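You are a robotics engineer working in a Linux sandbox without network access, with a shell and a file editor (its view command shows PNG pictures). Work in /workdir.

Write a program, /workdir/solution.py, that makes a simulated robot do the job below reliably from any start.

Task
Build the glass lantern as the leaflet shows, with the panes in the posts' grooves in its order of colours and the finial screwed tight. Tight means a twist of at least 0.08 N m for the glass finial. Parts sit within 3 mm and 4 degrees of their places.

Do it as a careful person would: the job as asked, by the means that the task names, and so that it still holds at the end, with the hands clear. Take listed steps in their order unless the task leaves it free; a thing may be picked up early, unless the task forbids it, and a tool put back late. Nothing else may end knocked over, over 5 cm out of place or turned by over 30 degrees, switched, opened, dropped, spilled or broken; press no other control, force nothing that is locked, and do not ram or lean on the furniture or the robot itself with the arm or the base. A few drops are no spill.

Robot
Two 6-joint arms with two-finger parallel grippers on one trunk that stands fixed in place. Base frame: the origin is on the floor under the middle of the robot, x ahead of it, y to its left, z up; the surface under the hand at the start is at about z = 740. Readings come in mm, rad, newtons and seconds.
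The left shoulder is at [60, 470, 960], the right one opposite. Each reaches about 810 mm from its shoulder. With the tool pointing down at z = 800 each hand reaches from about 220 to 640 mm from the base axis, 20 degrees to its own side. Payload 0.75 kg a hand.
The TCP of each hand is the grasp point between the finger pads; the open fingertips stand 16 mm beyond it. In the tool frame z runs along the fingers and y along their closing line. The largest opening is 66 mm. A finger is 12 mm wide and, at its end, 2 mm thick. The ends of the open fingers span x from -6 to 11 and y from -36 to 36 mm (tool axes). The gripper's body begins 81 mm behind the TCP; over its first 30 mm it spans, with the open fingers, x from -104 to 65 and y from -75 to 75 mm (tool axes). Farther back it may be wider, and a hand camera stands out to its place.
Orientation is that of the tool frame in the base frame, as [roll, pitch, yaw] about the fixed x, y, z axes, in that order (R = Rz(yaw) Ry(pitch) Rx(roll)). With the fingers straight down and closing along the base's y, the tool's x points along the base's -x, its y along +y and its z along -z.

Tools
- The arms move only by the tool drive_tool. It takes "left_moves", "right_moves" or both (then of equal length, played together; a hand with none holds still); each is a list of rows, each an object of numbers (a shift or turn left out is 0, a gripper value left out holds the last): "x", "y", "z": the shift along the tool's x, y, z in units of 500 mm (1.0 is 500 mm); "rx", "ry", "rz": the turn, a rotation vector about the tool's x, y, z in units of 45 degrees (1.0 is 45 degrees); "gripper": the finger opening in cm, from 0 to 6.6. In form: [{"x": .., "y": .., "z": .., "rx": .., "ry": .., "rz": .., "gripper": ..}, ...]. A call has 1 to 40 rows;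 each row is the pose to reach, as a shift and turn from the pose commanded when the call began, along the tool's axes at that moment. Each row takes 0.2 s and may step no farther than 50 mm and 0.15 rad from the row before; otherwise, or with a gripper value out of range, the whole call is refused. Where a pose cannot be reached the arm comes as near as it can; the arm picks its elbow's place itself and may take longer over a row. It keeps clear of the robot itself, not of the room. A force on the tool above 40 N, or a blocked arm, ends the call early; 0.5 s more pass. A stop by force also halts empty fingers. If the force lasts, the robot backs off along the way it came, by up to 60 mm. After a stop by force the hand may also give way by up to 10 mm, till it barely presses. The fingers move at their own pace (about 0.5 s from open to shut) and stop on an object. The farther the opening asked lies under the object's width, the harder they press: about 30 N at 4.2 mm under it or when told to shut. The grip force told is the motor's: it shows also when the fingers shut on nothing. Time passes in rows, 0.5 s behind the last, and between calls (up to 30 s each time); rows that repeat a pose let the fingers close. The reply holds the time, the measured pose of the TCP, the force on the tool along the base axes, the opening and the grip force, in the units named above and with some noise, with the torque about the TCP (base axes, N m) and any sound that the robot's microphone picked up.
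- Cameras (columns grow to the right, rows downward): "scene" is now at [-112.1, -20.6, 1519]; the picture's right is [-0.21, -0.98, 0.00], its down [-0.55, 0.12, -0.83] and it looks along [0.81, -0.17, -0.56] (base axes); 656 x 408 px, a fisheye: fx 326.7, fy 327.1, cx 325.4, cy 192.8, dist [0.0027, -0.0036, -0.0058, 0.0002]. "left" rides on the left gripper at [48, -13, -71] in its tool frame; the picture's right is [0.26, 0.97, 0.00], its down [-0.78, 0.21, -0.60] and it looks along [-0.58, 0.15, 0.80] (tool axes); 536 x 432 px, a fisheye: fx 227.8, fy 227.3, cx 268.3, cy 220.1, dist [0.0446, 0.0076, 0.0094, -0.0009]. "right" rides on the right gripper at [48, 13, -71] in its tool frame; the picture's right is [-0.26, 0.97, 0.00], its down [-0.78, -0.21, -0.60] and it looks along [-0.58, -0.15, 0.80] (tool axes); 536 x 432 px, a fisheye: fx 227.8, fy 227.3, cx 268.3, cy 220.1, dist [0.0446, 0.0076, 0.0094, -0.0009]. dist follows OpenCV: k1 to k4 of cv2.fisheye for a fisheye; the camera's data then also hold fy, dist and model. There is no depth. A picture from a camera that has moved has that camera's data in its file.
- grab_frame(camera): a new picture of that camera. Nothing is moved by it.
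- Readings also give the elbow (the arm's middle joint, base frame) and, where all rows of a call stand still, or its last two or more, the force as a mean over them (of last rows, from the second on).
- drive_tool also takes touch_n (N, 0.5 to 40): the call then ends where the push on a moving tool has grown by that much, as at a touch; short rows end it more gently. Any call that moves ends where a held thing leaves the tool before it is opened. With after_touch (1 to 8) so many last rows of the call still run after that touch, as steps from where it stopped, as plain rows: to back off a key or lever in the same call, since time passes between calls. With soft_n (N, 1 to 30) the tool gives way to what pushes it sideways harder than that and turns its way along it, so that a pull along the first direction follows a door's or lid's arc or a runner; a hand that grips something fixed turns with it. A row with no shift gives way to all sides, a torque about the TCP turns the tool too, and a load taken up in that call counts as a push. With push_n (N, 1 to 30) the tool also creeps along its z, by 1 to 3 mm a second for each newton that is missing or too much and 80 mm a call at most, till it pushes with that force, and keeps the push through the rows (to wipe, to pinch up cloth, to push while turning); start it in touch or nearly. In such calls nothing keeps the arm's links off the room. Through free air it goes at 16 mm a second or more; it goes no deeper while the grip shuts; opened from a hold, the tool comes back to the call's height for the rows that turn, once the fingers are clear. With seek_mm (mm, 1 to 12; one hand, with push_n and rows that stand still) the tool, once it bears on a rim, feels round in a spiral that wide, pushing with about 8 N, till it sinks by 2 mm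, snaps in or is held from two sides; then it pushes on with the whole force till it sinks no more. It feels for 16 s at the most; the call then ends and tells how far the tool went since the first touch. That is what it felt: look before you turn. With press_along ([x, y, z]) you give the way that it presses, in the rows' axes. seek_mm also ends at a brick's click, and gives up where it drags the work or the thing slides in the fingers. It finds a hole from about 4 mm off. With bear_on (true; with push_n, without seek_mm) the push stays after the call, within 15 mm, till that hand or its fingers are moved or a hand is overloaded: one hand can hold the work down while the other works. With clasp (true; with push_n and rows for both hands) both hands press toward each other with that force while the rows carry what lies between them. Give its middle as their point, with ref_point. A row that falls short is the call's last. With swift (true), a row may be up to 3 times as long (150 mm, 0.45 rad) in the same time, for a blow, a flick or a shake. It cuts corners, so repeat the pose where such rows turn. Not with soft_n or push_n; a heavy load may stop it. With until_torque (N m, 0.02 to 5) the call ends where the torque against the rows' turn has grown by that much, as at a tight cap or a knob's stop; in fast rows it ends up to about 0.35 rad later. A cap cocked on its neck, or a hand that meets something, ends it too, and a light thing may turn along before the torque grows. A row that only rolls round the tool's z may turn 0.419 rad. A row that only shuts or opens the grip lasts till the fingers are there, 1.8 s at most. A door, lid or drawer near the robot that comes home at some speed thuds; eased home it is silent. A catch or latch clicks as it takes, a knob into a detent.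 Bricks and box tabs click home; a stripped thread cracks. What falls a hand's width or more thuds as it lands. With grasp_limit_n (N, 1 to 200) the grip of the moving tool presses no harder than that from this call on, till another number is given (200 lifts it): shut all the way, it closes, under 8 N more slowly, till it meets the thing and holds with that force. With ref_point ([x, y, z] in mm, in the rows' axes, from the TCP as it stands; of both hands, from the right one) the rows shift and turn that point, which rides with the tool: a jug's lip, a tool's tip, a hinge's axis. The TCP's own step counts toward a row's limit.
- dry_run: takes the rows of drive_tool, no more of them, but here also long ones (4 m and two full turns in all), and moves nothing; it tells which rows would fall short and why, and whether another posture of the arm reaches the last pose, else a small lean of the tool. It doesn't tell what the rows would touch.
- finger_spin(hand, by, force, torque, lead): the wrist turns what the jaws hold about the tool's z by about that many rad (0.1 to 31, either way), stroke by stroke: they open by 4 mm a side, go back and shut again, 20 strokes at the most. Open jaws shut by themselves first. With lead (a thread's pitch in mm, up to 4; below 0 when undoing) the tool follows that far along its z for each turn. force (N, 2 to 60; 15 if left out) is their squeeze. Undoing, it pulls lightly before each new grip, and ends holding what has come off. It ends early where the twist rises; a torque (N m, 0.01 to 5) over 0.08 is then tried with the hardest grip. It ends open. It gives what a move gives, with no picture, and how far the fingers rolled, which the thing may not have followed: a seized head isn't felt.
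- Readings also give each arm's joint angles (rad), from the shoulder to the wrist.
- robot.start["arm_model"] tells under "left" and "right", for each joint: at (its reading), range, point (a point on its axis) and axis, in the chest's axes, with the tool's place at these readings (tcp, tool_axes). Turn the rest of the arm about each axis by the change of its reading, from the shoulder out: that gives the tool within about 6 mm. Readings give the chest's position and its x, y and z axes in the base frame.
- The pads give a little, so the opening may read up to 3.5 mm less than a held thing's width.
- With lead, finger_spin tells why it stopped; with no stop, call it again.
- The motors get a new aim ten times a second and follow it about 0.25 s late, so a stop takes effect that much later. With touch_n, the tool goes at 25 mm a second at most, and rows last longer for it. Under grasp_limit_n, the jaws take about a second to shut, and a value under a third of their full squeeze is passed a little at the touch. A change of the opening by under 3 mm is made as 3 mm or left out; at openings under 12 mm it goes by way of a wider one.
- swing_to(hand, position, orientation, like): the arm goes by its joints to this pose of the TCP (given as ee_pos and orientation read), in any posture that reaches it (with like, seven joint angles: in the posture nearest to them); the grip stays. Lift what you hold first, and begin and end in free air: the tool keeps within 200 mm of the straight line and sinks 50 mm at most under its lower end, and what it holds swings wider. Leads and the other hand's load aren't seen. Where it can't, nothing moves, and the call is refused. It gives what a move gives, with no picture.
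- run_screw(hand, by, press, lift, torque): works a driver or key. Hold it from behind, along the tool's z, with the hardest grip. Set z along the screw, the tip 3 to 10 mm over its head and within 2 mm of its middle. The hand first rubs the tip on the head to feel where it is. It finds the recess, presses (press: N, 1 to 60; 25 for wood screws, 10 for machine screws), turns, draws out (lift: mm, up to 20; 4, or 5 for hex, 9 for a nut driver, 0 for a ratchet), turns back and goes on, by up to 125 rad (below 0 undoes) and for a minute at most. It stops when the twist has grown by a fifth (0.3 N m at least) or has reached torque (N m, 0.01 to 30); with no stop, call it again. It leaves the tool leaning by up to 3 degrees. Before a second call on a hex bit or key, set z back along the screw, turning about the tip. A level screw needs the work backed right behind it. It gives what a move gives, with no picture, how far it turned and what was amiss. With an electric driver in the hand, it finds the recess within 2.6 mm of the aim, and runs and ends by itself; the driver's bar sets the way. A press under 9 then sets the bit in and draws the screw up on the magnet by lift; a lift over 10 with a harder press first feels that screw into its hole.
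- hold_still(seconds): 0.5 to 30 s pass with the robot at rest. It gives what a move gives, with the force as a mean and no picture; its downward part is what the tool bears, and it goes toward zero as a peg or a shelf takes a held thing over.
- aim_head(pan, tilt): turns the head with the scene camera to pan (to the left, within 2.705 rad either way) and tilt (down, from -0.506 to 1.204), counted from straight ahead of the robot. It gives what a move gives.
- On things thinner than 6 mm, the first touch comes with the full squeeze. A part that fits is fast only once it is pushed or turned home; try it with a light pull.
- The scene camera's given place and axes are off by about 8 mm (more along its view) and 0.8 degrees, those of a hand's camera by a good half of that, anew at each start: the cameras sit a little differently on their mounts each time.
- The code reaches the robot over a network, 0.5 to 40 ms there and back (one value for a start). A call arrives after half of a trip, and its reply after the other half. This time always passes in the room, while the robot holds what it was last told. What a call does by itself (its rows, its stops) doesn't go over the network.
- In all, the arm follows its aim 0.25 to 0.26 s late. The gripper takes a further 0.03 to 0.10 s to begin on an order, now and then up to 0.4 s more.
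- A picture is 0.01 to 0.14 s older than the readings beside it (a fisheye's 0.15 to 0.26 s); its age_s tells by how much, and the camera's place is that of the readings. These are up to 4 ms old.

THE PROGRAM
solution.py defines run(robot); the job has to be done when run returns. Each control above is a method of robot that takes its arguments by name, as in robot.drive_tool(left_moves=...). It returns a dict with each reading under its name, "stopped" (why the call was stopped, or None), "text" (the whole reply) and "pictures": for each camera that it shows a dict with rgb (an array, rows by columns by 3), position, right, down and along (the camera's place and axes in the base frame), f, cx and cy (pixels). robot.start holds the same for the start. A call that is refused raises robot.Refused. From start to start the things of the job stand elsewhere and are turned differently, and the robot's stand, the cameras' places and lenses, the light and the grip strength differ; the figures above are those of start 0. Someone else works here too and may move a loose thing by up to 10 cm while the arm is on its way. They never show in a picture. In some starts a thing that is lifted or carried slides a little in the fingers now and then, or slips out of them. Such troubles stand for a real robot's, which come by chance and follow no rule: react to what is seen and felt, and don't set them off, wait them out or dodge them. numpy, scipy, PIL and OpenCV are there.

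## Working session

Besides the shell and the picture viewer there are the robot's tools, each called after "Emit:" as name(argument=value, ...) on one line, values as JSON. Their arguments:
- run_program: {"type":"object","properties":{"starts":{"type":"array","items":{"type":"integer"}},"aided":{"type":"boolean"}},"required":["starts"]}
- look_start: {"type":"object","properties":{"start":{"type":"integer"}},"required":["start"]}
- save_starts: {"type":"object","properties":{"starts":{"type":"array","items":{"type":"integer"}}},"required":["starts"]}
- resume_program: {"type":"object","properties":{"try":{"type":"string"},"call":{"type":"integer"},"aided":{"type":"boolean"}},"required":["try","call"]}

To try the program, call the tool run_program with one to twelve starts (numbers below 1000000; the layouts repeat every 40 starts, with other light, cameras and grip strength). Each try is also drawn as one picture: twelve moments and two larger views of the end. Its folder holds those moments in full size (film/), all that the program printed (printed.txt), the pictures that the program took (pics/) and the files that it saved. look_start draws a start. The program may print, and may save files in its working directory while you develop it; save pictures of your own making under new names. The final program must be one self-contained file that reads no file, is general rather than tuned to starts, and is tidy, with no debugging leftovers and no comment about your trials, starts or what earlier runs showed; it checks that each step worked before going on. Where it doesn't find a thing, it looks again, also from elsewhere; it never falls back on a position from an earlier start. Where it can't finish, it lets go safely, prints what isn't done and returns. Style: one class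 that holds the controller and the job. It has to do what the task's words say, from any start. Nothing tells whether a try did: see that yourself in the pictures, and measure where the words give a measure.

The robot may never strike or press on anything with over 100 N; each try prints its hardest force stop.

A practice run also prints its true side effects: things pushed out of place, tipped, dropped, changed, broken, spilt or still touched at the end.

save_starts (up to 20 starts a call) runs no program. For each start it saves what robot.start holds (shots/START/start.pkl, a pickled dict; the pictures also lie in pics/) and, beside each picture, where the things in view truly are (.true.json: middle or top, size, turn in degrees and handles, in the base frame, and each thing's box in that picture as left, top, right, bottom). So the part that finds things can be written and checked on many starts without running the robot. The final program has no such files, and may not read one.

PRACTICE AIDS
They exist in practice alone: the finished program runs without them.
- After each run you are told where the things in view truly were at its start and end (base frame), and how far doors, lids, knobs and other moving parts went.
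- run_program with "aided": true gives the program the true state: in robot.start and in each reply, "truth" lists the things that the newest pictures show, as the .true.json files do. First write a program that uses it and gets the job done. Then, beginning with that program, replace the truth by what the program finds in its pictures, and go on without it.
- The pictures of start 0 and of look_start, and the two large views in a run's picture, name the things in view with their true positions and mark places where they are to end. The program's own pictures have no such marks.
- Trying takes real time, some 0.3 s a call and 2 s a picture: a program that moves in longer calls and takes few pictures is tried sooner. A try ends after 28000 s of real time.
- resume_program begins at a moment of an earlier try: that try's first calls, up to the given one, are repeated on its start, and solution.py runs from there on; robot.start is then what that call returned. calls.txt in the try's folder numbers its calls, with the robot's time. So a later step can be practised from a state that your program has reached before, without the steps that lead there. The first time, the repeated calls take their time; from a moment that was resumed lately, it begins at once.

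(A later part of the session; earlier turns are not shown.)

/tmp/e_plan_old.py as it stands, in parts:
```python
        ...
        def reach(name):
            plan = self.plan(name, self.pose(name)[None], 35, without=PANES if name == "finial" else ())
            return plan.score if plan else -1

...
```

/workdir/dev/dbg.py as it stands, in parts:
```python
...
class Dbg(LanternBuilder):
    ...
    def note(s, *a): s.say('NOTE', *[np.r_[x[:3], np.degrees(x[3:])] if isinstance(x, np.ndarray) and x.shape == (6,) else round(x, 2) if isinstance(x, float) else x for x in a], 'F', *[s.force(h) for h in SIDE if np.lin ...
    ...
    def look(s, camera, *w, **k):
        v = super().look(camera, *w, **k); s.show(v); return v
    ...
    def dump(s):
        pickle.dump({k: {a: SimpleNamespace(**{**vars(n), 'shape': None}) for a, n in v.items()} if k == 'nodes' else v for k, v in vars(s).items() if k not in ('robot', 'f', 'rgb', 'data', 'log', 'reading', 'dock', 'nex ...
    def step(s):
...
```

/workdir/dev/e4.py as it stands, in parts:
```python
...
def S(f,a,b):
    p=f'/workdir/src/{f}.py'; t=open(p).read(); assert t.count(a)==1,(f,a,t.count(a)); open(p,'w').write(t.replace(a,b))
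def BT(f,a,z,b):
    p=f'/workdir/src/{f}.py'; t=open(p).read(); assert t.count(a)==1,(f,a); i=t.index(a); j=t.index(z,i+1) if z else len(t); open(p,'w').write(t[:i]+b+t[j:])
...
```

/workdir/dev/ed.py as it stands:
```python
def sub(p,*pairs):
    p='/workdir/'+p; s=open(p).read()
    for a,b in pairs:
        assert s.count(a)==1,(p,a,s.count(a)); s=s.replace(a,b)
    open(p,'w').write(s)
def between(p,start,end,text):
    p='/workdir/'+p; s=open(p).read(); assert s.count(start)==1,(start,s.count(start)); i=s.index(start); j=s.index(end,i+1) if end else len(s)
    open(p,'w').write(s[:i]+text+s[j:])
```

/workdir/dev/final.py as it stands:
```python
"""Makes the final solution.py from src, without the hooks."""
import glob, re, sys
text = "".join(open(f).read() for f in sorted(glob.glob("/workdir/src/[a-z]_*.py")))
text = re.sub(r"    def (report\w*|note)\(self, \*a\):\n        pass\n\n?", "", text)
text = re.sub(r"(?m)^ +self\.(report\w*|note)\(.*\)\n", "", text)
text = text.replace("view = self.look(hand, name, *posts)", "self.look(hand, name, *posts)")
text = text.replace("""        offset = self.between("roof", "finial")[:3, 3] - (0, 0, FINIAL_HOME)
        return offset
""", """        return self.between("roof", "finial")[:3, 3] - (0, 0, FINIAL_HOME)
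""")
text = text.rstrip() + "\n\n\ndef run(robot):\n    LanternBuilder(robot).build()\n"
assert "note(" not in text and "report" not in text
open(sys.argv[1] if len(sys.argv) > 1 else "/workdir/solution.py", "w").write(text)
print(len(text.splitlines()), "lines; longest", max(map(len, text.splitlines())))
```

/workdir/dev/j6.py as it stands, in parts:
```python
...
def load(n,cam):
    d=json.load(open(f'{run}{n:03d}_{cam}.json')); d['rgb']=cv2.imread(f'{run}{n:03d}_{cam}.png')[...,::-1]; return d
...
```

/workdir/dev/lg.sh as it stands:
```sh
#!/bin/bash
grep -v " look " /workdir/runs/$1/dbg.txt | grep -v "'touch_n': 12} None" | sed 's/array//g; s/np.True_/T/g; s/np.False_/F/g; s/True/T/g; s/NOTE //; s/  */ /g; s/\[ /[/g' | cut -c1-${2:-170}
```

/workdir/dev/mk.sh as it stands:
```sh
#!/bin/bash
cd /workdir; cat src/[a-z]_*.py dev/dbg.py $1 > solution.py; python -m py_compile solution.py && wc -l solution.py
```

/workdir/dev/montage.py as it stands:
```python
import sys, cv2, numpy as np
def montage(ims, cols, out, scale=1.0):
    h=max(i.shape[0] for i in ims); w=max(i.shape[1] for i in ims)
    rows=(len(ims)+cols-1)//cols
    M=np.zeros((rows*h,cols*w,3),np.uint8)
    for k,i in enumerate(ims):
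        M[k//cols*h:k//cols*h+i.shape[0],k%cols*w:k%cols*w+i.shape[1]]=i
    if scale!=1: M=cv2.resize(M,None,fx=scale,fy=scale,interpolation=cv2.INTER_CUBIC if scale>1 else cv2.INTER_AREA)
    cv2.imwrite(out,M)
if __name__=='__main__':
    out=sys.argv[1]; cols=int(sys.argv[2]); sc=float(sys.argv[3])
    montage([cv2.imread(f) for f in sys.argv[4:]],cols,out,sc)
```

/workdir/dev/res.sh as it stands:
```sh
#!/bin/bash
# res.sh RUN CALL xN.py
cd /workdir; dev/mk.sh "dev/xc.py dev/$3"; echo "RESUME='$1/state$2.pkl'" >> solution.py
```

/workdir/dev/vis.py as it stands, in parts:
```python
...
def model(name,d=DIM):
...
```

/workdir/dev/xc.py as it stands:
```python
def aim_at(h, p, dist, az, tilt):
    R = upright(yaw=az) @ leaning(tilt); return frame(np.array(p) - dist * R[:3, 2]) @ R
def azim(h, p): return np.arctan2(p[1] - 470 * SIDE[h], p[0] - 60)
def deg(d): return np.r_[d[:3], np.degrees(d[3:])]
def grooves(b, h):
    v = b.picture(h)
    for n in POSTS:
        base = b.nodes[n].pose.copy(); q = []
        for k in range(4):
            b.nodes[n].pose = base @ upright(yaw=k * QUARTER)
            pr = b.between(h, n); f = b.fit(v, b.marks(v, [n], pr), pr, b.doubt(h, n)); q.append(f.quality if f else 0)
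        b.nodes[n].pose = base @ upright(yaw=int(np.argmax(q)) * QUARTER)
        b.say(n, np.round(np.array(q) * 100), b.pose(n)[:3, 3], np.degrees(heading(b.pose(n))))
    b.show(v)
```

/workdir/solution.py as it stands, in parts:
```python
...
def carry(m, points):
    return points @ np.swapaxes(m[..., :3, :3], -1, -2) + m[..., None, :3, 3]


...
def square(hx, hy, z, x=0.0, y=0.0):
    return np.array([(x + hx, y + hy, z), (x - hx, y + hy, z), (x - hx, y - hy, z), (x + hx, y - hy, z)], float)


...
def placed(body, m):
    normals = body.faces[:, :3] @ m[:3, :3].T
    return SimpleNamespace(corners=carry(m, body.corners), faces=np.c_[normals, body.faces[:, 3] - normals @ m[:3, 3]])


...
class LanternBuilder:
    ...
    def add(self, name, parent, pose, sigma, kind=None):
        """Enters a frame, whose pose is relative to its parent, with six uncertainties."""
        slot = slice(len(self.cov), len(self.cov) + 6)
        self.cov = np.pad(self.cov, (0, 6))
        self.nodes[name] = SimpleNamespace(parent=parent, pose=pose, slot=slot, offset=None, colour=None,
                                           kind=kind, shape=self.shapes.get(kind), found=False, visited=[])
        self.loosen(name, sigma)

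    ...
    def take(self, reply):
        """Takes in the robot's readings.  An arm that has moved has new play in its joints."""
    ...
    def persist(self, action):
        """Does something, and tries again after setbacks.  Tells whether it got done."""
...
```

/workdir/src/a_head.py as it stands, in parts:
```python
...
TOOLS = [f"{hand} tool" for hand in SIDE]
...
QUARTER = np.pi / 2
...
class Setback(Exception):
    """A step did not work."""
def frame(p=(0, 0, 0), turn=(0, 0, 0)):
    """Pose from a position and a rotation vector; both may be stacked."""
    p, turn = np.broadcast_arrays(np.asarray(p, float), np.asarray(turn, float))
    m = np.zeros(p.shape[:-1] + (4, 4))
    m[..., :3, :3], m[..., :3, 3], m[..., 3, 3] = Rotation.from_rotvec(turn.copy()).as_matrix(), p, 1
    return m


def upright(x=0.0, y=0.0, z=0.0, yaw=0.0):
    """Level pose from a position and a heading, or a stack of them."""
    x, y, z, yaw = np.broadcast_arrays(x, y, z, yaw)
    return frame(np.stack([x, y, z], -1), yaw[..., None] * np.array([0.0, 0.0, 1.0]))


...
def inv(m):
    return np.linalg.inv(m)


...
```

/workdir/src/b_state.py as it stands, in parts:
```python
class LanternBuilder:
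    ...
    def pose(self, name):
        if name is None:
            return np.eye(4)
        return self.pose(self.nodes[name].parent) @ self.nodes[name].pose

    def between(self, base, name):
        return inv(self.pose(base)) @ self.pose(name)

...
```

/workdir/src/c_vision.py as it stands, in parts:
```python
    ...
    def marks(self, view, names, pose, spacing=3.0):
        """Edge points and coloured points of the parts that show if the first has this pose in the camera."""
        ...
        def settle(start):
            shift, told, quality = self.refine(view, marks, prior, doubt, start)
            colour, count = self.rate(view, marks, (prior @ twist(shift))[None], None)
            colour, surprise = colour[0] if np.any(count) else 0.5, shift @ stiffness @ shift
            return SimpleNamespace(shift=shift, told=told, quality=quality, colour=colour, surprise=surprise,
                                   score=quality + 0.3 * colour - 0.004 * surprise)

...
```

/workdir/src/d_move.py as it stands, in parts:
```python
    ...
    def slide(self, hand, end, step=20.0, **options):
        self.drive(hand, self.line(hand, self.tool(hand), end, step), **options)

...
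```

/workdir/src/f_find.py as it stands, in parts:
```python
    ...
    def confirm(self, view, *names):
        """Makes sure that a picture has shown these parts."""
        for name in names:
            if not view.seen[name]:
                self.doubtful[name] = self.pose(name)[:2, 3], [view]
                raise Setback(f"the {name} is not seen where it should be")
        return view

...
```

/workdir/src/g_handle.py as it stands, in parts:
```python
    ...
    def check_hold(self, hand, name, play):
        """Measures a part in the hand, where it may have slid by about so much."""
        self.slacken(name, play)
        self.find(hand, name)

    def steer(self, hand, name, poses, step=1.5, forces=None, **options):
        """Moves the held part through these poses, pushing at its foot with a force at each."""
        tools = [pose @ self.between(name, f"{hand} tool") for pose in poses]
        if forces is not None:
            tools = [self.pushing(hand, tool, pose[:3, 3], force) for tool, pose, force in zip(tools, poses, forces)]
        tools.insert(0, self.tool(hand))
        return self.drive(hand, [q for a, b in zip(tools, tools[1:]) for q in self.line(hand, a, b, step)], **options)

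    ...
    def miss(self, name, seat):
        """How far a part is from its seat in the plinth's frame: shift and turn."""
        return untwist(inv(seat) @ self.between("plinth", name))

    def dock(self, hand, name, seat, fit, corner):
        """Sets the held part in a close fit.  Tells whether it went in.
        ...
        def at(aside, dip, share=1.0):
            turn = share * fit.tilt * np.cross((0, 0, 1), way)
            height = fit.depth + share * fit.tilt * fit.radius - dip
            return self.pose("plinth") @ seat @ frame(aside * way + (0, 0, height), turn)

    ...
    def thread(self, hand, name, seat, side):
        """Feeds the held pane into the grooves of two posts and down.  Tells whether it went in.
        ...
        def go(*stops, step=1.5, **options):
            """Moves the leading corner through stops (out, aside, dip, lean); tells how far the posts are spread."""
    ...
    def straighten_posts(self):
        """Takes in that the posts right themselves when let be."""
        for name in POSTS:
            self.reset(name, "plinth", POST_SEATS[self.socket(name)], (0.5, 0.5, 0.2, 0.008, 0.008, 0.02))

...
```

```bash
cd /workdir; ls runs | tail -80 | tr '\n' ' '; echo; ls runs/*/dbg.txt | wc -l; for r in 03[4-9]* 04*; do :; done; echo go-notes; cat runs/03[3-9]*/dbg.txt runs/04*/dbg.txt 2>/dev/null | grep -a "NOTE go" | sed 's/np.True_/T/g; s/np.False_/F/g; s/True/T/g; s/False/F/g' | grep -ao "\[[TFNone, ]*\] F" | sort | uniq -c; echo jumps; cat runs/03[3-9]*/dbg.txt runs/04*/dbg.txt 2>/dev/null | grep -a "NOTE jump pane [0-9]" | cut -c1-110 | head -50; cat dev/j5.py
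```

```text
030_start13 030_start4 030_start5 030_start7 031_start362 031_start399 032_start1 032_start10 032_start13 032_start4 033_start1 033_start4 034_start345 035_start345 036_start1 036_start10 036_start13 036_start7 037_start402 037_start409 037_start414 037_start416 037_start418 037_start423 037_start425 037_start426 037_start430 037_start431 037_start433 037_start439 038_start440 038_start441 038_start442 038_start443 038_start444 038_start445 038_start446 038_start447 038_start448 038_start449 038_start450 038_start451 039_start452 039_start453 039_start454 039_start455 039_start456 039_start457 039_start458 039_start459 039_start460 039_start461 039_start462 039_start463 040_start464 040_start465 040_start466 040_start467 040_start468 040_start469 040_start470 040_start471 040_start472 040_start473 040_start474 040_start475 041_start1482 041_start1494 041_start1496 041_start1498 041_start1502 041_start1506 041_start1509 041_start1511 041_start476 041_start477 041_start478 041_start479 042_start1498 042_start476 
101
go-notes
     12 [T, None, T] F
     35 [T, T, None] F
    295 [T, T, T] F
jumps
[281 487s] NOTE jump pane 1 [ 0.1  0.6 -0.7 -3.3 -0.7 -0. ] 0.48 1.05 F [1.1 0.5 2. ]
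[293 501s] NOTE jump pane 1 [ 1.8 -0.3 -7.8 -0.3 -1.  -0.1] 0.83 1.03 F [ 1.8  4.5 -1. ]
[274 493s] NOTE jump pane 2 [ 1.1  0.4 -4.2  0.4 -0.3  0.1] 0.81 0.87 F [3.  3.9 0. ]
[330 582s] NOTE jump pane 3 [  1.1  -2.7 -23.   -1.5  -0.9   0.2] 0.81 0.95 F [ 0.3 -0.5 -2.2]
[223 381s] NOTE jump pane 2 [-1.5  1.2 -6.2  0.7  0.7  0. ] 0.75 0.95 F [1.4 2.7 0.2]
[296 500s] NOTE jump pane 3 [ 0.1  0.  -6.5 -0.1 -0.6  0.1] 0.95 1.08 F [0.1 0.6 0.2]
[504 890s] NOTE jump pane 1 [ 3.4 -0.1 -6.  -0.1 -1.5 -0.1] 0.7 1.08 F [1.4 3.3 0.3]
[223 388s] NOTE jump pane 3 [ 0.1 -0.7 -3.5 -0.5 -0.1  0.1] 0.96 1.03 F [ 1.6  4.6 -0.6]
[250 433s] NOTE jump pane 0 [ 0.4 -0.3 -5.5 -0.2  0.  -0. ] 0.8 0.93 F [1.6 4.5 0.5]
[283 494s] NOTE jump pane 2 [ 0.7  0.5 -6.2  0.4 -0.5 -0. ] 0.92 1.04 F [ 1.8 -3.4 -0.6]
[220 376s] NOTE jump pane 2 [ 1.9  0.2 -6.1  0.1 -1.1  0. ] 0.83 0.98 F [ 1.8  2.7 -0.9]
[245 420s] NOTE jump pane 0 [-0.8  0.8 -9.1  0.4  0.3 -0.1] 0.74 1.1 F [ 1.5  3.2 -1.1]
import sys,json,glob,pickle,numpy as np,cv2
sys.path.insert(0,'/workdir'); sys.path.insert(0,'/workdir/dev')
from solution import *
from montage import montage
np.set_printoptions(precision=1,suppress=True,linewidth=200)
run='/workdir/runs/041_start476/pics/'
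def load(n,cam):
    d=json.load(open(f'{run}{n:03d}_{cam}.json')); d['rgb']=cv2.imread(f'{run}{n:03d}_{cam}.png')[...,::-1]; return d
class R:
    start=pickle.load(open(sorted(glob.glob('/workdir/shots/*/start.pkl'))[0],'rb')); Refused=Exception
    def grab_frame(s,camera): return {'pictures':{camera:s.d}}
r=R(); b=LanternBuilder(r); b.enter_parts(); rd=dict(r.start)
def put(h,t): rd[h+'_ee_pos']=t[:3,3]; rd[h+'_orientation']=Rotation.from_matrix(t[:3,:3]).as_euler('xyz')
put('left',b.parking('left'))
def at(n,w):
    d=r.d=load(n,'right'); m=np.eye(4); m[:3,:3]=Rotation.from_matrix(np.c_[d['right'],d['down'],d['along']]).as_matrix(); m[:3,3]=d['position']
    put('right',m@inv(mount('right'))); rd['right_grip_width']=w; b.take(rd)
def place(n,x,y,a):
    b.reset(n,None,upright(x,y,740,np.radians(a)),(1,1,.2,.001,.001,.01)); b.nodes[n].found=True
first=sorted(glob.glob(run+'*right.png'))[1]; at(int(first.split('/')[-1][:3]),66); b.picture('right')
place('plinth',315,27,-78); place('pane stand',418,-199,-50); place('post stand',536,293,-79); place('roof',348,218,6)
for n,s in zip(POSTS,POST_SEATS): b.reset(n,'plinth',s,(.5,.5,.2,.008,.008,.02)); b.nodes[n].found=True
def near(poses,p): return poses[np.linalg.norm((poses)[:,:2,3]-p,axis=1).argmin()]
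seats=b.pose('plinth')@PANE_SEATS; slots={n:b.pose(n) for n in PANES}
def slot(p): return min(PANES,key=lambda n:np.linalg.norm(slots[n][:2,3]-p))
for c,p,q in (('teal',(415,-128),None),('yellow',(353,-179),None),('red',(484,-216),(273,18)),('blue',(425,-265),(325,-16))):
    n=slot(p); b.nodes[n].colour=c; b.nodes[n].found=True
    if q: b.reset(n,'plinth',inv(b.pose('plinth'))@near(seats,q),(.7,.7,.3,.015,.015,.02))
Y=b.pane('yellow'); seat=inv(b.pose('plinth'))@near(seats,(306,69)); ims=[]
def show(v,n):
    im=cv2.resize(np.uint8(255*(r.d['rgb'][:260,60:380,::-1]/255.)**0.7),None,fx=1.6,fy=1.6,interpolation=cv2.INTER_CUBIC)
    for k in b.parts():
        P=b.between('right',k)
        for p in (project(v,carry(P,b.marks(v,[k],P).points))-(60,0)+.5)*1.6: cv2.circle(im,(int(p[0]),int(p[1])),1,(0,0,255) if k==Y else (0,255,0),-1)
    cv2.putText(im,str(n),(5,400),0,.7,(0,255,255),2); ims.append(im)
for n in (288,290,292,294): at(n,24); v=b.look('right',Y); print(n,v.seen)
b.attach(Y,'right tool'); b.slacken(Y,1.0)
for n in (298,300,302,304,306,308,311,313):
    at(n,3.5); b.slacken(Y,1.5 if n==298 else (0.5,0.3,0.5,.25,.8,.25))
    for p in POSTS: b.loosen(p,(.2,.2,0,.015,.015,.015))
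    v=b.look('right',Y,*POSTS); m=b.between('plinth',Y); 
    c=carry(inv(seat)@m,np.array([(-38.5,0,0),(38.5,0,0.)]))-(0,0,115)
    tops=[(inv(seat)@b.nodes[p].pose@upright(z=129))[:2,3] for p in POSTS if abs((inv(seat)@b.nodes[p].pose)[1,3])<43]
    print(n,'corners',c.ravel(),'tops',np.ravel(tops),'pad',carry(inv(b.nodes[Y].pose),np.array([PAD]))[0],''.join(str(s)[0] for s in v.seen.values()))
    if n in (302,306,308,311): show(v,n)
print(seat[:3,0]@b.pose('plinth')[:3,:3].T)
montage(ims,2,'/workdir/tmp/m.png')
```

```bash
cd /workdir; grep -la "jump pane 3 \[  1.1  -2.7 -23" runs/*/dbg.txt; f=$(grep -la "jump pane 3 \[  1.1  -2.7 -23" runs/*/dbg.txt); grep -a -B12 -A22 "jump pane 3 \[  1.1  -2.7 -23" $f | sed 's/array//g; s/np.True_/T/g; s/np.False_/F/g; s/True/T/g; s/NOTE //; s/  */ /g; s/\[ /[/g' | cut -c1-190;  f=$(grep -la "jump pane 2 \[ 1.1  0.4 -4.2" runs/*/dbg.txt); echo $f; grep -a -B3 -A10 "jump pane 2 \[ 1.1  0.4 -4.2" $f | sed 's/array//g; s/np.True_/T/g; s/np.False_/F/g; s/True/T/g; s/NOTE //; s/  */ /g; s/\[ /[/g' | cut -c1-190
```

```text
runs/037_start418/dbg.txt
[316 561s] REPLY drive_tool {'touch_n': 12} None | right joints allow a turn about the tool's z of: [3.665, -2.269]
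[316 566s] home [-0.6 -0.1 0. 0. 0.2 -0.1] F [-0.1 -0.6 9. ]
[319 569s] look 134 right plinth 161 q0.90 c0.59 s0, roof 103 q0.70 c0.92 s2, post stand 38 q0.90 c0.65 s0, pane 0 94 q0.84 c0.89 s0
[319 569s] seated pane 0 [-0.7 0.1 0.4 -0.1 0.2 -0.3] F [0.3 0. -1.6]
[319 569s] DUMP 319
[319 569s] PLAN pane 3 glaze right 0.37 0.45 [0. 43. 24.] F [0.3 0. -1.6]
[321 573s] look 135 right plinth 72 q0.71 c0.49 s1, roof 56 q0.73 c0.83 s0, pane stand 189 q0.75 c0.78 s4, pane 3 123 q0.83 c0.72 s1
[323 575s] look 136 right plinth 74 q0.71 c0.54 s0, roof 68 q0.73 c0.86 s0, pane stand 168 q0.74 c0.70 s2, pane 3 168 q0.79 c0.68 s2
[325 577s] look 137 right roof 51 q0.72 c0.69 s0, pane stand 160 q0.83 c0.55 s1, pane 3 205 q0.86 c0.45 s2
[327 578s] look 138 right plinth 52 q0.72 c0.50 s1, roof 56 q0.73 c0.56 s0, pane stand 162 q0.83 c0.57 s1, pane 3 211 q0.86 c0.45 s1
[327 578s] pick pane 3 [1.1 0.9 0.7 -0.4 0. 0.1] F [-3.9 -0.2 0. ]
[328 580s] width 3.2 29.1 F [-2. -0.5 -0.1]
[330 582s] jump pane 3 [1.1 -2.7 -23. -1.5 -0.9 0.2] 0.81 0.95 F [0.3 -0.5 -2.2]
[330 582s] look 139 right plinth 80 q0.75 c0.60 s0, pane stand 90 q0.85 c0.75 s4, pane 3 126 q0.83 c0.62 s3
[332 587s] look 140 right plinth 78 q0.62 c0.52 s0, roof 209 q0.64 c0.97 s0, pane stand 130 q0.87 c0.80 s3, post stand 129 q0.70 c0.86 s4, pane 3 169 q0.89 c0.83 s2
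[332 587s] side -1 F [2.7 4.2 0.2]
[334 589s] look 141 right roof 215 q0.73 c0.96 s4, pane stand 134 q0.89 c0.83 s1, post stand 55 q0.72 c0.81 s0, pane 3 173 q0.86 c0.71 s1, post 0 99 q0.82 c0.93 s0
[334 589s] go (28, 0, -8, 0.2) [9.7 -2.5 131.6 -0.1 -11. -0.6] [41.7 -43. ] [T, T, None] F [1.5 4.1 0.2]
[336 591s] look 142 right roof 215 q0.77 c0.96 s0, pane stand 134 q0.87 c0.84 s1, post stand 57 q0.62 c0.78 s0, pane 3 172 q0.88 c0.73 s0, post 0 78 q0.84 c0.91 s0
[336 591s] go (28, 0, 8, 0.2) [12.3 1.4 117.1 0.1 -11.9 0.1] [41.6 -43. ] [T, T, None] F [0.6 -0.3 -0.3]
[338 596s] look 143 right roof 206 q0.77 c0.96 s1, pane stand 133 q0.88 c0.83 s1, post stand 80 q0.76 c0.84 s3, pane 3 161 q0.88 c0.81 s4, post 0 94 q0.84 c0.93 s0, post 3 54 q0.79 c0.90 s2
[338 596s] go (44, 0, 8, 0.17) [-3.8 -0.7 112.5 0. -10. 0.1] [41.7 -47.3] [T, T, T] F [-1.9 -3.5 -1.6]
[340 601s] look 144 right plinth 90 q0.71 c0.52 s0, roof 220 q0.69 c0.97 s0, pane stand 135 q0.88 c0.82 s2, post stand 114 q0.66 c0.88 s2, pane 3 162 q0.88 c0.80 s3, post 0 77 q0.86 c0.92 s0
[340 601s] go (38.5, 0, 11, 0) [-0.2 0. 105.1 0.3 0.1 0.1] [42. -45.2] [T, T, T] F [-2.5 -3.6 -1.8]
[342 606s] look 145 right plinth 88 q0.71 c0.55 s0, roof 222 q0.76 c0.96 s0, pane stand 134 q0.89 c0.81 s1, post stand 112 q0.69 c0.84 s3, pane 3 154 q0.87 c0.81 s1, post 0 68 q0.87 c0.87 s2
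[342 606s] go (38.5, 0, 20, 0) [0.7 1.7 92.7 -0.1 -0.1 -0. ] [43.3 -44.8] [T, T, T] F [2. 3.8 0. ]
[343 606s] REPLY drive_tool {'touch_n': 12} None | right joints allow a turn about the tool's z of: [1.745, -4.189]
[344 610s] look 146 right plinth 86 q0.79 c0.54 s0, roof 199 q0.78 c0.95 s0, pane stand 138 q0.90 c0.77 s0, post stand 104 q0.69 c0.84 s1, pane 3 118 q0.88 c0.82 s1, post 0 82 q0.85 c0.74 s3
[344 610s] go (38.5, 0, 65, 0) [1.5 0.4 52.8 0.3 -0.5 0.1] [45.9 -44. ] [T, T, T] F [0. 0.3 0.2]
[345 610s] REPLY drive_tool {'touch_n': 12} None | right joints allow a turn about the tool's z of: [1.745, -4.189]
[345 615s] home [-0.1 -0.7 -1.3 -0.2 0.1 -0.5] F [0.1 0.2 2.6]
[348 619s] look 147 right plinth 94 q0.77 c0.54 s0, roof 125 q0.77 c0.94 s0, pane stand 122 q0.83 c0.73 s1, post stand 99 q0.78 c0.86 s6, pane 3 68 q0.87 c0.90 s0
[348 619s] seated pane 3 [-0.1 -0.8 -1.2 0. 0.1 -0.1] F [-0.5 0.5 -1. ]
[348 619s] DUMP 348
[348 619s] PLAN roof insert left -0.01 0.75 [0. 0. 131.] F [-0.5 0.5 -1. ]
runs/037_start418/dbg.txt
[269 484s] pick pane 2 [0. 1.3 -1.1 -0.4 -0.1 -0.2] F [-2.8 -0.2 -0.4]
[270 485s] width 3.2 29.1 F [-1.6 -0.3 -0.4]
[272 488s] look 113 right pane stand 153 q0.70 c0.85 s3, pane 2 184 q0.85 c0.25 s1
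[274 493s] jump pane 2 [1.1 0.4 -4.2 0.4 -0.3 0.1] 0.81 0.87 F [3. 3.9 0. ]
[274 493s] look 114 right plinth 104 q0.66 c0.79 s1, roof 219 q0.65 c0.97 s2, pane stand 214 q0.64 c0.93 s1, post stand 81 q0.71 c0.84 s2, pane 2 168 q0.85 c0.14 s0
[274 493s] side 1 F [3. 3.9 0. ]
[276 494s] look 115 right plinth 124 q0.72 c0.78 s3, roof 158 q0.63 c0.96 s0, pane stand 154 q0.67 c0.89 s1, post stand 73 q0.67 c0.83 s3, pane 2 163 q0.83 c0.35 s2, post 1 44 q0.72 c0.90 s0
[276 494s] go (28, 0, -8, 0.2) [-4.8 -1.7 130.8 -0.4 11. -0.2] [-43.2 42.3] [T, T, T] F [-2.5 -2.5 -1.2]
[278 496s] look 116 right plinth 126 q0.75 c0.78 s0, roof 138 q0.61 c0.95 s1, pane stand 122 q0.75 c0.87 s0, post stand 75 q0.64 c0.84 s2, pane 2 167 q0.87 c0.20 s1, post 1 45 q0.73 c0.91 s0
[278 496s] go (28, 0, 8, 0.2) [-9.6 2.2 114. 0.1 11.2 0. ] [-43.1 42.4] [T, T, T] F [3.4 2.1 -0.3]
[280 502s] look 117 right plinth 128 q0.72 c0.75 s0, roof 167 q0.64 c0.96 s0, pane stand 163 q0.67 c0.90 s1, post stand 70 q0.71 c0.86 s3, pane 2 164 q0.84 c0.43 s1, post 1 73 q0.72 c0.86 s0
[280 502s] go (44, 0, 8, 0.17) [4.6 1. 112. 0. 10.2 0.2] [-43.5 46.5] [T, T, T] F [2.2 2.3 -0.3]
[282 507s] look 118 right plinth 111 q0.73 c0.80 s0, roof 230 q0.62 c0.97 s0, pane stand 194 q0.67 c0.85 s0, post stand 67 q0.72 c0.82 s2, pane 2 162 q0.87 c0.29 s1, post 1 88 q0.74 c0.87 s0
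[282 507s] go (38.5, 0, 11, 0) [0.9 0.6 105.5 0.1 -0.1 0. ] [-43.3 42.5] [T, T, T] F [1.5 2.3 -0.2]
```

```bash
cd /workdir; grep -a "PLAN post" runs/042_start1498/dbg.txt | cut -c1-100; grep -a -A26 "PLAN post" runs/042_start1498/dbg.txt | head -30 | sed 's/array//g; s/np.True_/T/g; s/np.False_/F/g; s/True/T/g; s/NOTE //; s/  */ /g; s/\[ /[/g' | cut -c1-170; cat dev/j3.py; grep -a "PLAN post" runs/03[5-7]*/dbg.txt | awk '$9>0.7' | cut -c1-110 | head -30
```

```text
[81 148s] NOTE PLAN post 2 insert left -0.05 0.9 [ 43. -43.  10.] F [ 0.9  0.1 -0.8]
[104 197s] NOTE PLAN post 1 insert left 0.26 0.6 [-43. -43.  10.] F [-0.8 -0.4 -1.4]
[126 240s] NOTE PLAN post 0 insert left 0.4 0.68 [43. 43. 10.] F [ 1.   0.  -1.9]
[149 276s] NOTE PLAN post 3 insert left 0.51 0.45 [-43.  43.  10.] F [-0.6  0.  -1. ]
[171 316s] NOTE PLAN post 2 insert right 0.53 0.0 [ 43. -43.  10.] F [-1.  -0.5 -1.1]
[81 148s] PLAN post 2 insert left -0.05 0.9 [43. -43. 10.] F [0.9 0.1 -0.8]
[84 158s] look 32 left plinth 65 q0.89 c0.70 s0, roof 194 q0.73 c0.96 s2, pane stand 71 q0.79 c0.89 s0, post stand 175 q0.77 c0.91 s3, post 2 139 q0.78 c0.87 s2
[84 158s] grooves post 2 [36.8 24.8 11.5 10.7] 0 F [-3.6 0.1 0.5]
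[86 160s] look 33 left plinth 50 q0.83 c0.76 s1, roof 185 q0.74 c0.97 s1, post stand 165 q0.69 c0.87 s6, post 2 175 q0.80 c0.76 s12
[88 162s] look 34 left plinth 40 q0.84 c0.78 s0, roof 61 q0.77 c0.91 s0, post stand 148 q0.78 c0.82 s7, post 2 141 q0.75 c0.58 s6
[88 162s] pick post 2 [-1. 0.6 0.1 0.9 -0.2 0.3] F [0.7 -0.5 1.7]
[89 163s] width 16.8 33.2 F [2.2 0.6 2.3]
[91 166s] look 35 left plinth 51 q0.89 c0.77 s0, roof 173 q0.76 c0.96 s0, pane stand 47 q0.82 c0.79 s0, post stand 128 q0.78 c0.85 s2, post 2 158 q0.90 c0.60 s7
[93 171s] look 36 left pane stand 248 q0.63 c0.89 s2, post 2 200 q0.90 c0.67 s4
[95 173s] look 37 left plinth 55 q0.94 c0.42 s4, pane stand 156 q0.64 c0.89 s1, post 2 194 q0.88 c0.67 s1
[97 174s] look 38 left plinth 57 q0.94 c0.46 s1, pane stand 162 q0.64 c0.88 s1, post 2 197 q0.88 c0.67 s1
[97 174s] dock post 2 [-0.7 0.8 0.1 -0.2 -0. 0.2] F [-3.6 4.8 0.3]
[99 188s] swept [3.2 -1.5 9.6 10. 9.4 -0.1] F [1. -1.4 1.4]
[100 188s] jump post 2 [-3.1 1.6 0.2 0.8 1.8 -0.3] 0.95 1.01 F [1. -1.4 1.4]
[100 188s] look 39 left plinth 59 q0.88 c0.41 s1, pane stand 164 q0.66 c0.87 s0, post 2 192 q0.84 c0.63 s0
[100 188s] seen [0.3 0.7 10.7 10.8 11.3 0.4] F [1. -1.4 1.4]
[101 194s] home [0.5 0.9 -0.3 0.2 -0.3 0. ] F [-0.9 0.4 3.9]
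[104 197s] look 40 left pane stand 193 q0.66 c0.89 s0, post 2 227 q0.92 c0.89 s0
[104 197s] seated post 2 [0.3 0.4 -0.8 0.1 -0. -0.1] F [-0.8 -0.4 -1.4]
[104 197s] DUMP 104
[104 197s] PLAN post 1 insert left 0.26 0.6 [-43. -43. 10.] F [-0.8 -0.4 -1.4]
[106 201s] look 41 left plinth 93 q0.81 c0.82 s1, roof 230 q0.74 c0.97 s1, post stand 197 q0.86 c0.84 s2, post 1 198 q0.87 c0.74 s1
[106 201s] grooves post 1 [30. 37.4 9.4 14.5] 0 F [0.2 -1.4 0.7]
[108 204s] look 42 left plinth 53 q0.83 c0.93 s1, roof 253 q0.74 c0.97 s1, post stand 161 q0.81 c0.82 s1, post 1 292 q0.88 c0.76 s2
[110 206s] look 43 left roof 234 q0.73 c0.96 s2, post stand 119 q0.85 c0.79 s1, post 1 365 q0.88 c0.70 s1
[110 206s] pick post 1 [-0.8 0.4 -0.8 0.1 0.1 0.2] F [0.3 0.5 1.2]
[111 207s] width 17.0 32.6 F [-1.2 0.7 2.4]
[113 209s] look 44 left roof 252 q0.72 c0.96 s1, post stand 70 q0.83 c0.88 s2, post 1 336 q0.82 c0.66 s2
[115 214s] look 45 left plinth 111 q0.92 c0.80 s13, pane stand 133 q0.65 c0.78 s1, post 1 337 q0.80 c0.72 s3
[117 216s] look 46 left plinth 117 q0.87 c0.65 s11, pane stand 79 q0.64 c0.81 s1, post 1 341 q0.76 c0.61 s1
import sys,pickle,cv2,numpy as np
sys.path.insert(0,'/workdir/dev')
from montage import montage
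run=sys.argv[1]; x0,y0,w,h,sc=map(int,sys.argv[2].split(',')); ims=[]
for n in sys.argv[3:]:
    d=pickle.load(open(f'/workdir/runs/{run}/v{int(n):03d}.pkl','rb'))
    im=cv2.resize(np.uint8(d['data']['rgb'])[y0:y0+h,x0:x0+w,::-1],None,fx=sc,fy=sc,interpolation=cv2.INTER_CUBIC)
    im=np.uint8(255*(im/255.)**0.7)
    for p in (d['pts']-(x0,y0)+0.5)*sc: cv2.circle(im,(int(p[0]),int(p[1])),1,(0,255,0),-1)
    cv2.putText(im,n,(5,20),0,0.7,(0,255,255),2); ims.append(im)
montage(ims,2,'/workdir/tmp/m.png')
```

```bash
cd /workdir; cp -r src tmp/src_041; cd dev; cat > e13.py <<'EOF'
from e4 import *
S(C,'''        fit = self.fit(view, marks, prior, doubt) if marks.share > 0.25 or len(marks.points) > 50 else None
        if fit is None:
            return None
        if not jumped and (fit.quality < 0.55 or node.parent in TOOLS):
''','''        in_sight = marks.share > 0.25 or len(marks.points) > 50
        glimpsed = names == ["plinth"] and len(marks.points) > 20
        fit = self.fit(view, marks, prior, doubt) if in_sight or glimpsed else None
        if fit is None or not in_sight and fit.quality < 0.7:
            return None
        if not jumped and (fit.quality < 0.55 or node.parent in TOOLS):
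''')
S(C,'''if other.score > fit.score + 0.04 and other.quality > 0.5:
                self.note("jump", names[0], other.shift, fit.score, other.score)''','''if other.score > fit.score + 0.04 and other.quality > max(0.5, fit.quality + 0.02):
                self.note("jump", names[0], other.shift, fit.score, other.score, fit.quality, other.quality)''')
S(G,'''    def dock(self, hand, name, seat, fit, corner):
        """Sets the held part in a close fit.  Tells whether it went in.
''','''    def dock(self, hand, name, seat, fit, corner, off):
        """Sets the held part in a close fit, starting this far off its middle.  Tells whether it went in.
''')
S(G,'self.steer(hand, name, [at(fit.off, dip)], 8)','self.steer(hand, name, [at(off, dip)], 8)')
S(G,'inv(at(fit.off, -3))','inv(at(off, -3))')
S(G,'''        strokes = [stroke for dip in (1.0, 2.2, 3.4, 4.6)
                   for stroke in ((at(fit.off, dip), 0 * push), (at(fit.on, dip), push))]
''','''        strokes = [stroke for dip in (1.0, 2.2, 3.4, 4.6) for stroke in ((at(off, dip), 0 * push), (at(fit.on, dip), push))]
''')
BT(G,'''        corners = np.arange(0.5, 4) * QUARTER''','''            self.slide(hand, upright(z=12)''','''        corners = np.arange(0.5, 4) * QUARTER
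        tipped = seat @ frame((0, 0, fit.depth), fit.tilt * np.c_[-np.sin(corners), np.cos(corners), 0 * corners])
        for attempt in range(6):
            corner = corners[self.easiest(hand, name, tipped, attempt % 2)]
            if self.dock(hand, name, seat, fit, corner, fit.off * (1.7 if attempt else 1)):
                return self.settle(plan)
''')
S(G,'''    def insert(self, plan):''','''    def easiest(self, hand, name, poses, rank):
        """Which of these poses on the plinth is the easiest for the hand; with a rank, the next one that is in reach."""
        ease = self.ease(hand, self.pose("plinth") @ poses @ self.between(name, f"{hand} tool"))
        self.note("ease", ease * 10)
        order = np.argsort(-ease)
        return order[rank if ease[order[rank]] > 0 else 0]

    def insert(self, plan):''')
BT(G,'''        ease = self.ease(hand, self.pose("plinth") @ seat @ frame((0, 0, 125)''','''        raise Setback(f"the {self.nodes[name].colour}''','''        tipped = seat @ frame((0, 0, 125), np.outer(sides, (0, 0.2, 0)))
        for attempt in range(4):
            self.straighten_posts()
            if self.thread(hand, name, seat, sides[self.easiest(hand, name, tipped, attempt % 2)]):
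                self.straighten_posts()
                return self.settle(plan)
            self.steer(hand, name, [self.pose("plinth") @ above], 6)
            self.check_hold(hand, name, 0.7)
''')
S(G,'''            view = self.look(hand, name, *posts)
''','''            view = self.confirm(self.look(hand, name, *posts), name)
''')
S(G,'''        if go((half, 0, 65, 0), step=4, touch_n=12) > 6 or self.miss(name, seat)[2] > 65:
            return False
''','''        for dip in (24, 40, 65):
            if go((half, 0, dip, 0), step=4, touch_n=12) > 6:
                return False
            if (depth := top - self.miss(name, seat)[2]) < dip - 9:
                # It stands on a post, so it sits that much higher in the hand than it seemed.
                self.nodes[name].pose = self.nodes[name].pose @ upright(z=np.clip(depth, 0, 12))
                return False
''')
EOF
python e13.py; sed -i 's|text = text.replace("view = self.look(hand, name, \*posts)", "self.look(hand, name, \*posts)")|text = text.replace("view = self.confirm(self.look(hand, name, *posts), name)", "self.confirm(self.look(hand, name, *posts), name)")|' final.py; grep -n "view = " final.py
cd ..; grep -a "PLAN\|DUMP" runs/042_start476/dbg.txt | cut -c1-90 | grep -B1 "pane [0-9]"
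```

```text
6:text = text.replace("view = self.confirm(self.look(hand, name, *posts), name)", "self.confirm(self.look(hand, name, *posts), name)")
[211 346s] DUMP 211
[211 346s] NOTE PLAN pane 3 glaze right 0.55 0.15 [-43.   0.  24.] F [-0.2  0.3 -1.1]
[241 400s] DUMP 241
[241 400s] NOTE PLAN pane 0 glaze right 0.46 0.45 [ 0. 43. 24.] F [-0.2  0.5 -1.2]
[268 450s] DUMP 268
[268 450s] NOTE PLAN pane 2 glaze right 0.5 0.45 [43. -0. 24.] F [ 1.1 -0.2 -1.4]
[297 498s] DUMP 297
[297 498s] NOTE PLAN pane 1 glaze right 0.55 0.15 [  0. -43.  24.] F [ 0.   0.2 -1. ]
```

```bash
cd /workdir/dev; python - <<'EOF'
from e4 import *
S(G,'''            if (depth := top - self.miss(name, seat)[2]) < dip - 9:
''','''            depth = top - carry(inv(seat) @ self.between("plinth", name), square(half, 0, 0))[:, 2].max()
            if depth < dip - 9:
''')
EOF
cat > x17.py <<'EOF'
def shifted(model, d):
    d = np.array(d, float); m = SimpleNamespace(**vars(model))
    m.edges = model.edges + d; m.solids = [placed(s, frame(d)) for s in model.solids]; m.paint = {c: p + d for c, p in model.paint.items()}
    return m
def job(b):
    b.load(RESUME); b.take(b.robot.start); b.doubtful = {}
    tried = set(); plain_thread, plain_dock = b.thread, b.dock
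    def biased(plain, undo):
        def f(hand, name, *a):
            if name in tried or not BIAS: return plain(hand, name, *a)
            tried.add(name); d = BIAS.pop(0); node = b.nodes[name]; model = node.shape
            b.say('BIAS', name, d)
            node.shape = shifted(model, d); node.pose = node.pose @ frame(-np.array(d, float))
            try: ok = plain(hand, name, *a)
            finally:
                node.shape = model
                node.pose = node.pose @ frame(np.array(d, float) * undo)
            b.say('RESULT', ok); return ok
        return f
    b.thread, b.dock = biased(plain_thread, (1, 1, 0)), biased(plain_dock, (1, 1, 1))
    for _ in range(STEPS):
        if 'finial' in b.seated or not b.persist(b.step): break
    b.persist(b.put_back); b.persist(b.clear_hands); b.look('scene')
EOF
cd ..; dev/res.sh 042_start476 211 x17.py; echo "STEPS=4; BIAS=[(0,0,11),(0,0,-10),(0,0,8),(0,6,0)]" >> solution.py
```

```text
1978 solution.py
```

Emit:
resume_program(try="042_start476", call=211)

```text
start 476: the program ran to its end; ended at 346 s after 0 calls; force stops 0; side effects: none; picture: runs/043_start476/film.png
truly, at the start (base frame, mm): lantern plinth middle [322.0, 35.0, 755.0], turned -87.0 degrees; grooved corner post middle [522.0, 373.0, 812.0], turned -78.0 degrees; grooved corner post middle [533.0, 319.0, 812.0], turned -78.0 degrees; grooved corner post middle [544.0, 265.0, 812.0], turned 12.0 degrees; grooved corner post middle [555.0, 212.0, 812.0], turned -168.0 degrees; teal lantern pane middle [415.0, -128.0, 802.0], turned -50.0 degrees; yellow lantern pane middle [353.0, -179.0, 802.0], turned -50.0 degrees; red lantern pane middle [484.0, -216.0, 802.0], turned -50.0 degrees; blue lantern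 pane middle [425.0, -265.0, 802.0], turned -50.0 degrees; battery tea light middle [447.0, 30.0, 759.0], turned 127.0 degrees; lantern roof middle [348.0, 218.0, 765.0], turned 6.0 degrees; glass finial middle [269.0, -79.0, 754.0], turned -98.0 degrees; pane stand middle [419.0, -198.0, 753.0], turned -50.0 degrees; post stand middle [538.0, 292.0, 751.0], turned -78.0 degrees
truly, at the end (base frame, mm): lantern plinth middle [322.0, -9.0, 755.0], turned -79.0 degrees; grooved corner post middle [356.0, 41.0, 814.0], turned -169.0 degrees; grooved corner post middle [272.0, 25.0, 814.0], turned -79.0 degrees; grooved corner post middle [288.0, -59.0, 814.0], turned 12.0 degrees; grooved corner post middle [372.0, -43.0, 814.0], turned 101.0 degrees; teal lantern pane middle [397.0, -143.0, 802.0], turned -53.0 degrees; yellow lantern pane middle [335.0, -190.0, 802.0], turned -53.0 degrees; red lantern pane middle [463.0, -232.0, 802.0], turned -52.0 degrees; blue lantern pane middle [402.0, -280.0, 802.0], turned -52.0 degrees; battery tea light middle [323.0, -10.0, 783.0], turned 128.0 degrees; lantern roof middle [348.0, 218.0, 765.0], turned 6.0 degrees; glass finial middle [373.0, -396.0, 754.0], turned -72.0 degrees; pane stand middle [399.0, -211.0, 753.0], turned -53.0 degrees; post stand middle [536.0, 293.0, 751.0], turned -79.0 degrees
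^^^^^^^^^^^^^^^^^^^^^^^^^^^^^^^^^^^^^^^^^^^^^^^
AttributeError: Can't get local object 'job.<locals>.biased.<locals>.f'
```

```bash
cd /workdir; sed -i "s/'dock', 'next_plan'/'dock', 'thread', 'next_plan'/" dev/dbg.py; dev/res.sh 042_start476 211 x17.py; echo "STEPS=4; BIAS=[(0,0,11),(0,0,-10),(0,0,8),(0,6,0)]" >> solution.py
```

```text
1978 solution.py
```

Emit:
resume_program(try="042_start476", call=211)

```text
start 476: the program ran to its end; ended at 725 s after 225 calls; force stops 0; side effects: none; picture: runs/044_start476/film.png
truly, at the start (base frame, mm): lantern plinth middle [322.0, 35.0, 755.0], turned -87.0 degrees; grooved corner post middle [522.0, 373.0, 812.0], turned -78.0 degrees; grooved corner post middle [533.0, 319.0, 812.0], turned -78.0 degrees; grooved corner post middle [544.0, 265.0, 812.0], turned 12.0 degrees; grooved corner post middle [555.0, 212.0, 812.0], turned -168.0 degrees; teal lantern pane middle [415.0, -128.0, 802.0], turned -50.0 degrees; yellow lantern pane middle [353.0, -179.0, 802.0], turned -50.0 degrees; red lantern pane middle [484.0, -216.0, 802.0], turned -50.0 degrees; blue lantern pane middle [425.0, -265.0, 802.0], turned -50.0 degrees; battery tea light middle [447.0, 30.0, 759.0], turned 127.0 degrees; lantern roof middle [348.0, 218.0, 765.0], turned 6.0 degrees; glass finial middle [269.0, -79.0, 754.0], turned -98.0 degrees; pane stand middle [419.0, -198.0, 753.0], turned -50.0 degrees; post stand middle [538.0, 292.0, 751.0], turned -78.0 degrees
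truly, at the end (base frame, mm): lantern plinth middle [330.0, -12.0, 755.0], turned -74.0 degrees; grooved corner post middle [359.0, 41.0, 814.0], turned -164.0 degrees; grooved corner post middle [276.0, 17.0, 814.0], turned -74.0 degrees; grooved corner post middle [300.0, -66.0, 814.0], turned 16.0 degrees; grooved corner post middle [383.0, -42.0, 814.0], turned 106.0 degrees; teal lantern pane middle [388.0, -132.0, 798.0], turned -53.0 degrees; yellow lantern pane middle [372.0, -1.0, 820.0], turned -73.0 degrees; red lantern pane middle [317.0, 29.0, 820.0], turned 16.0 degrees; blue lantern pane middle [288.0, -25.0, 820.0], turned -74.0 degrees; battery tea light middle [330.0, -13.0, 783.0], turned 133.0 degrees; lantern roof middle [348.0, 218.0, 765.0], turned 6.0 degrees; glass finial middle [373.0, -396.0, 754.0], turned -72.0 degrees; pane stand middle [399.0, -212.0, 753.0], turned -52.0 degrees; post stand middle [536.0, 293.0, 751.0], turned -79.0 degrees
Setback: the pane 0 is not in its seat
Setback: the pane 1 is not seen where it should be
Setback: the pane 1 is not seen where it should be
Setback: the pane 1 is not seen where it should be
Setback: the pane 1 is not seen where it should be
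Setback: the pane 1 is not seen where it should be
Setback: the pane 1 is not seen where it should be
```

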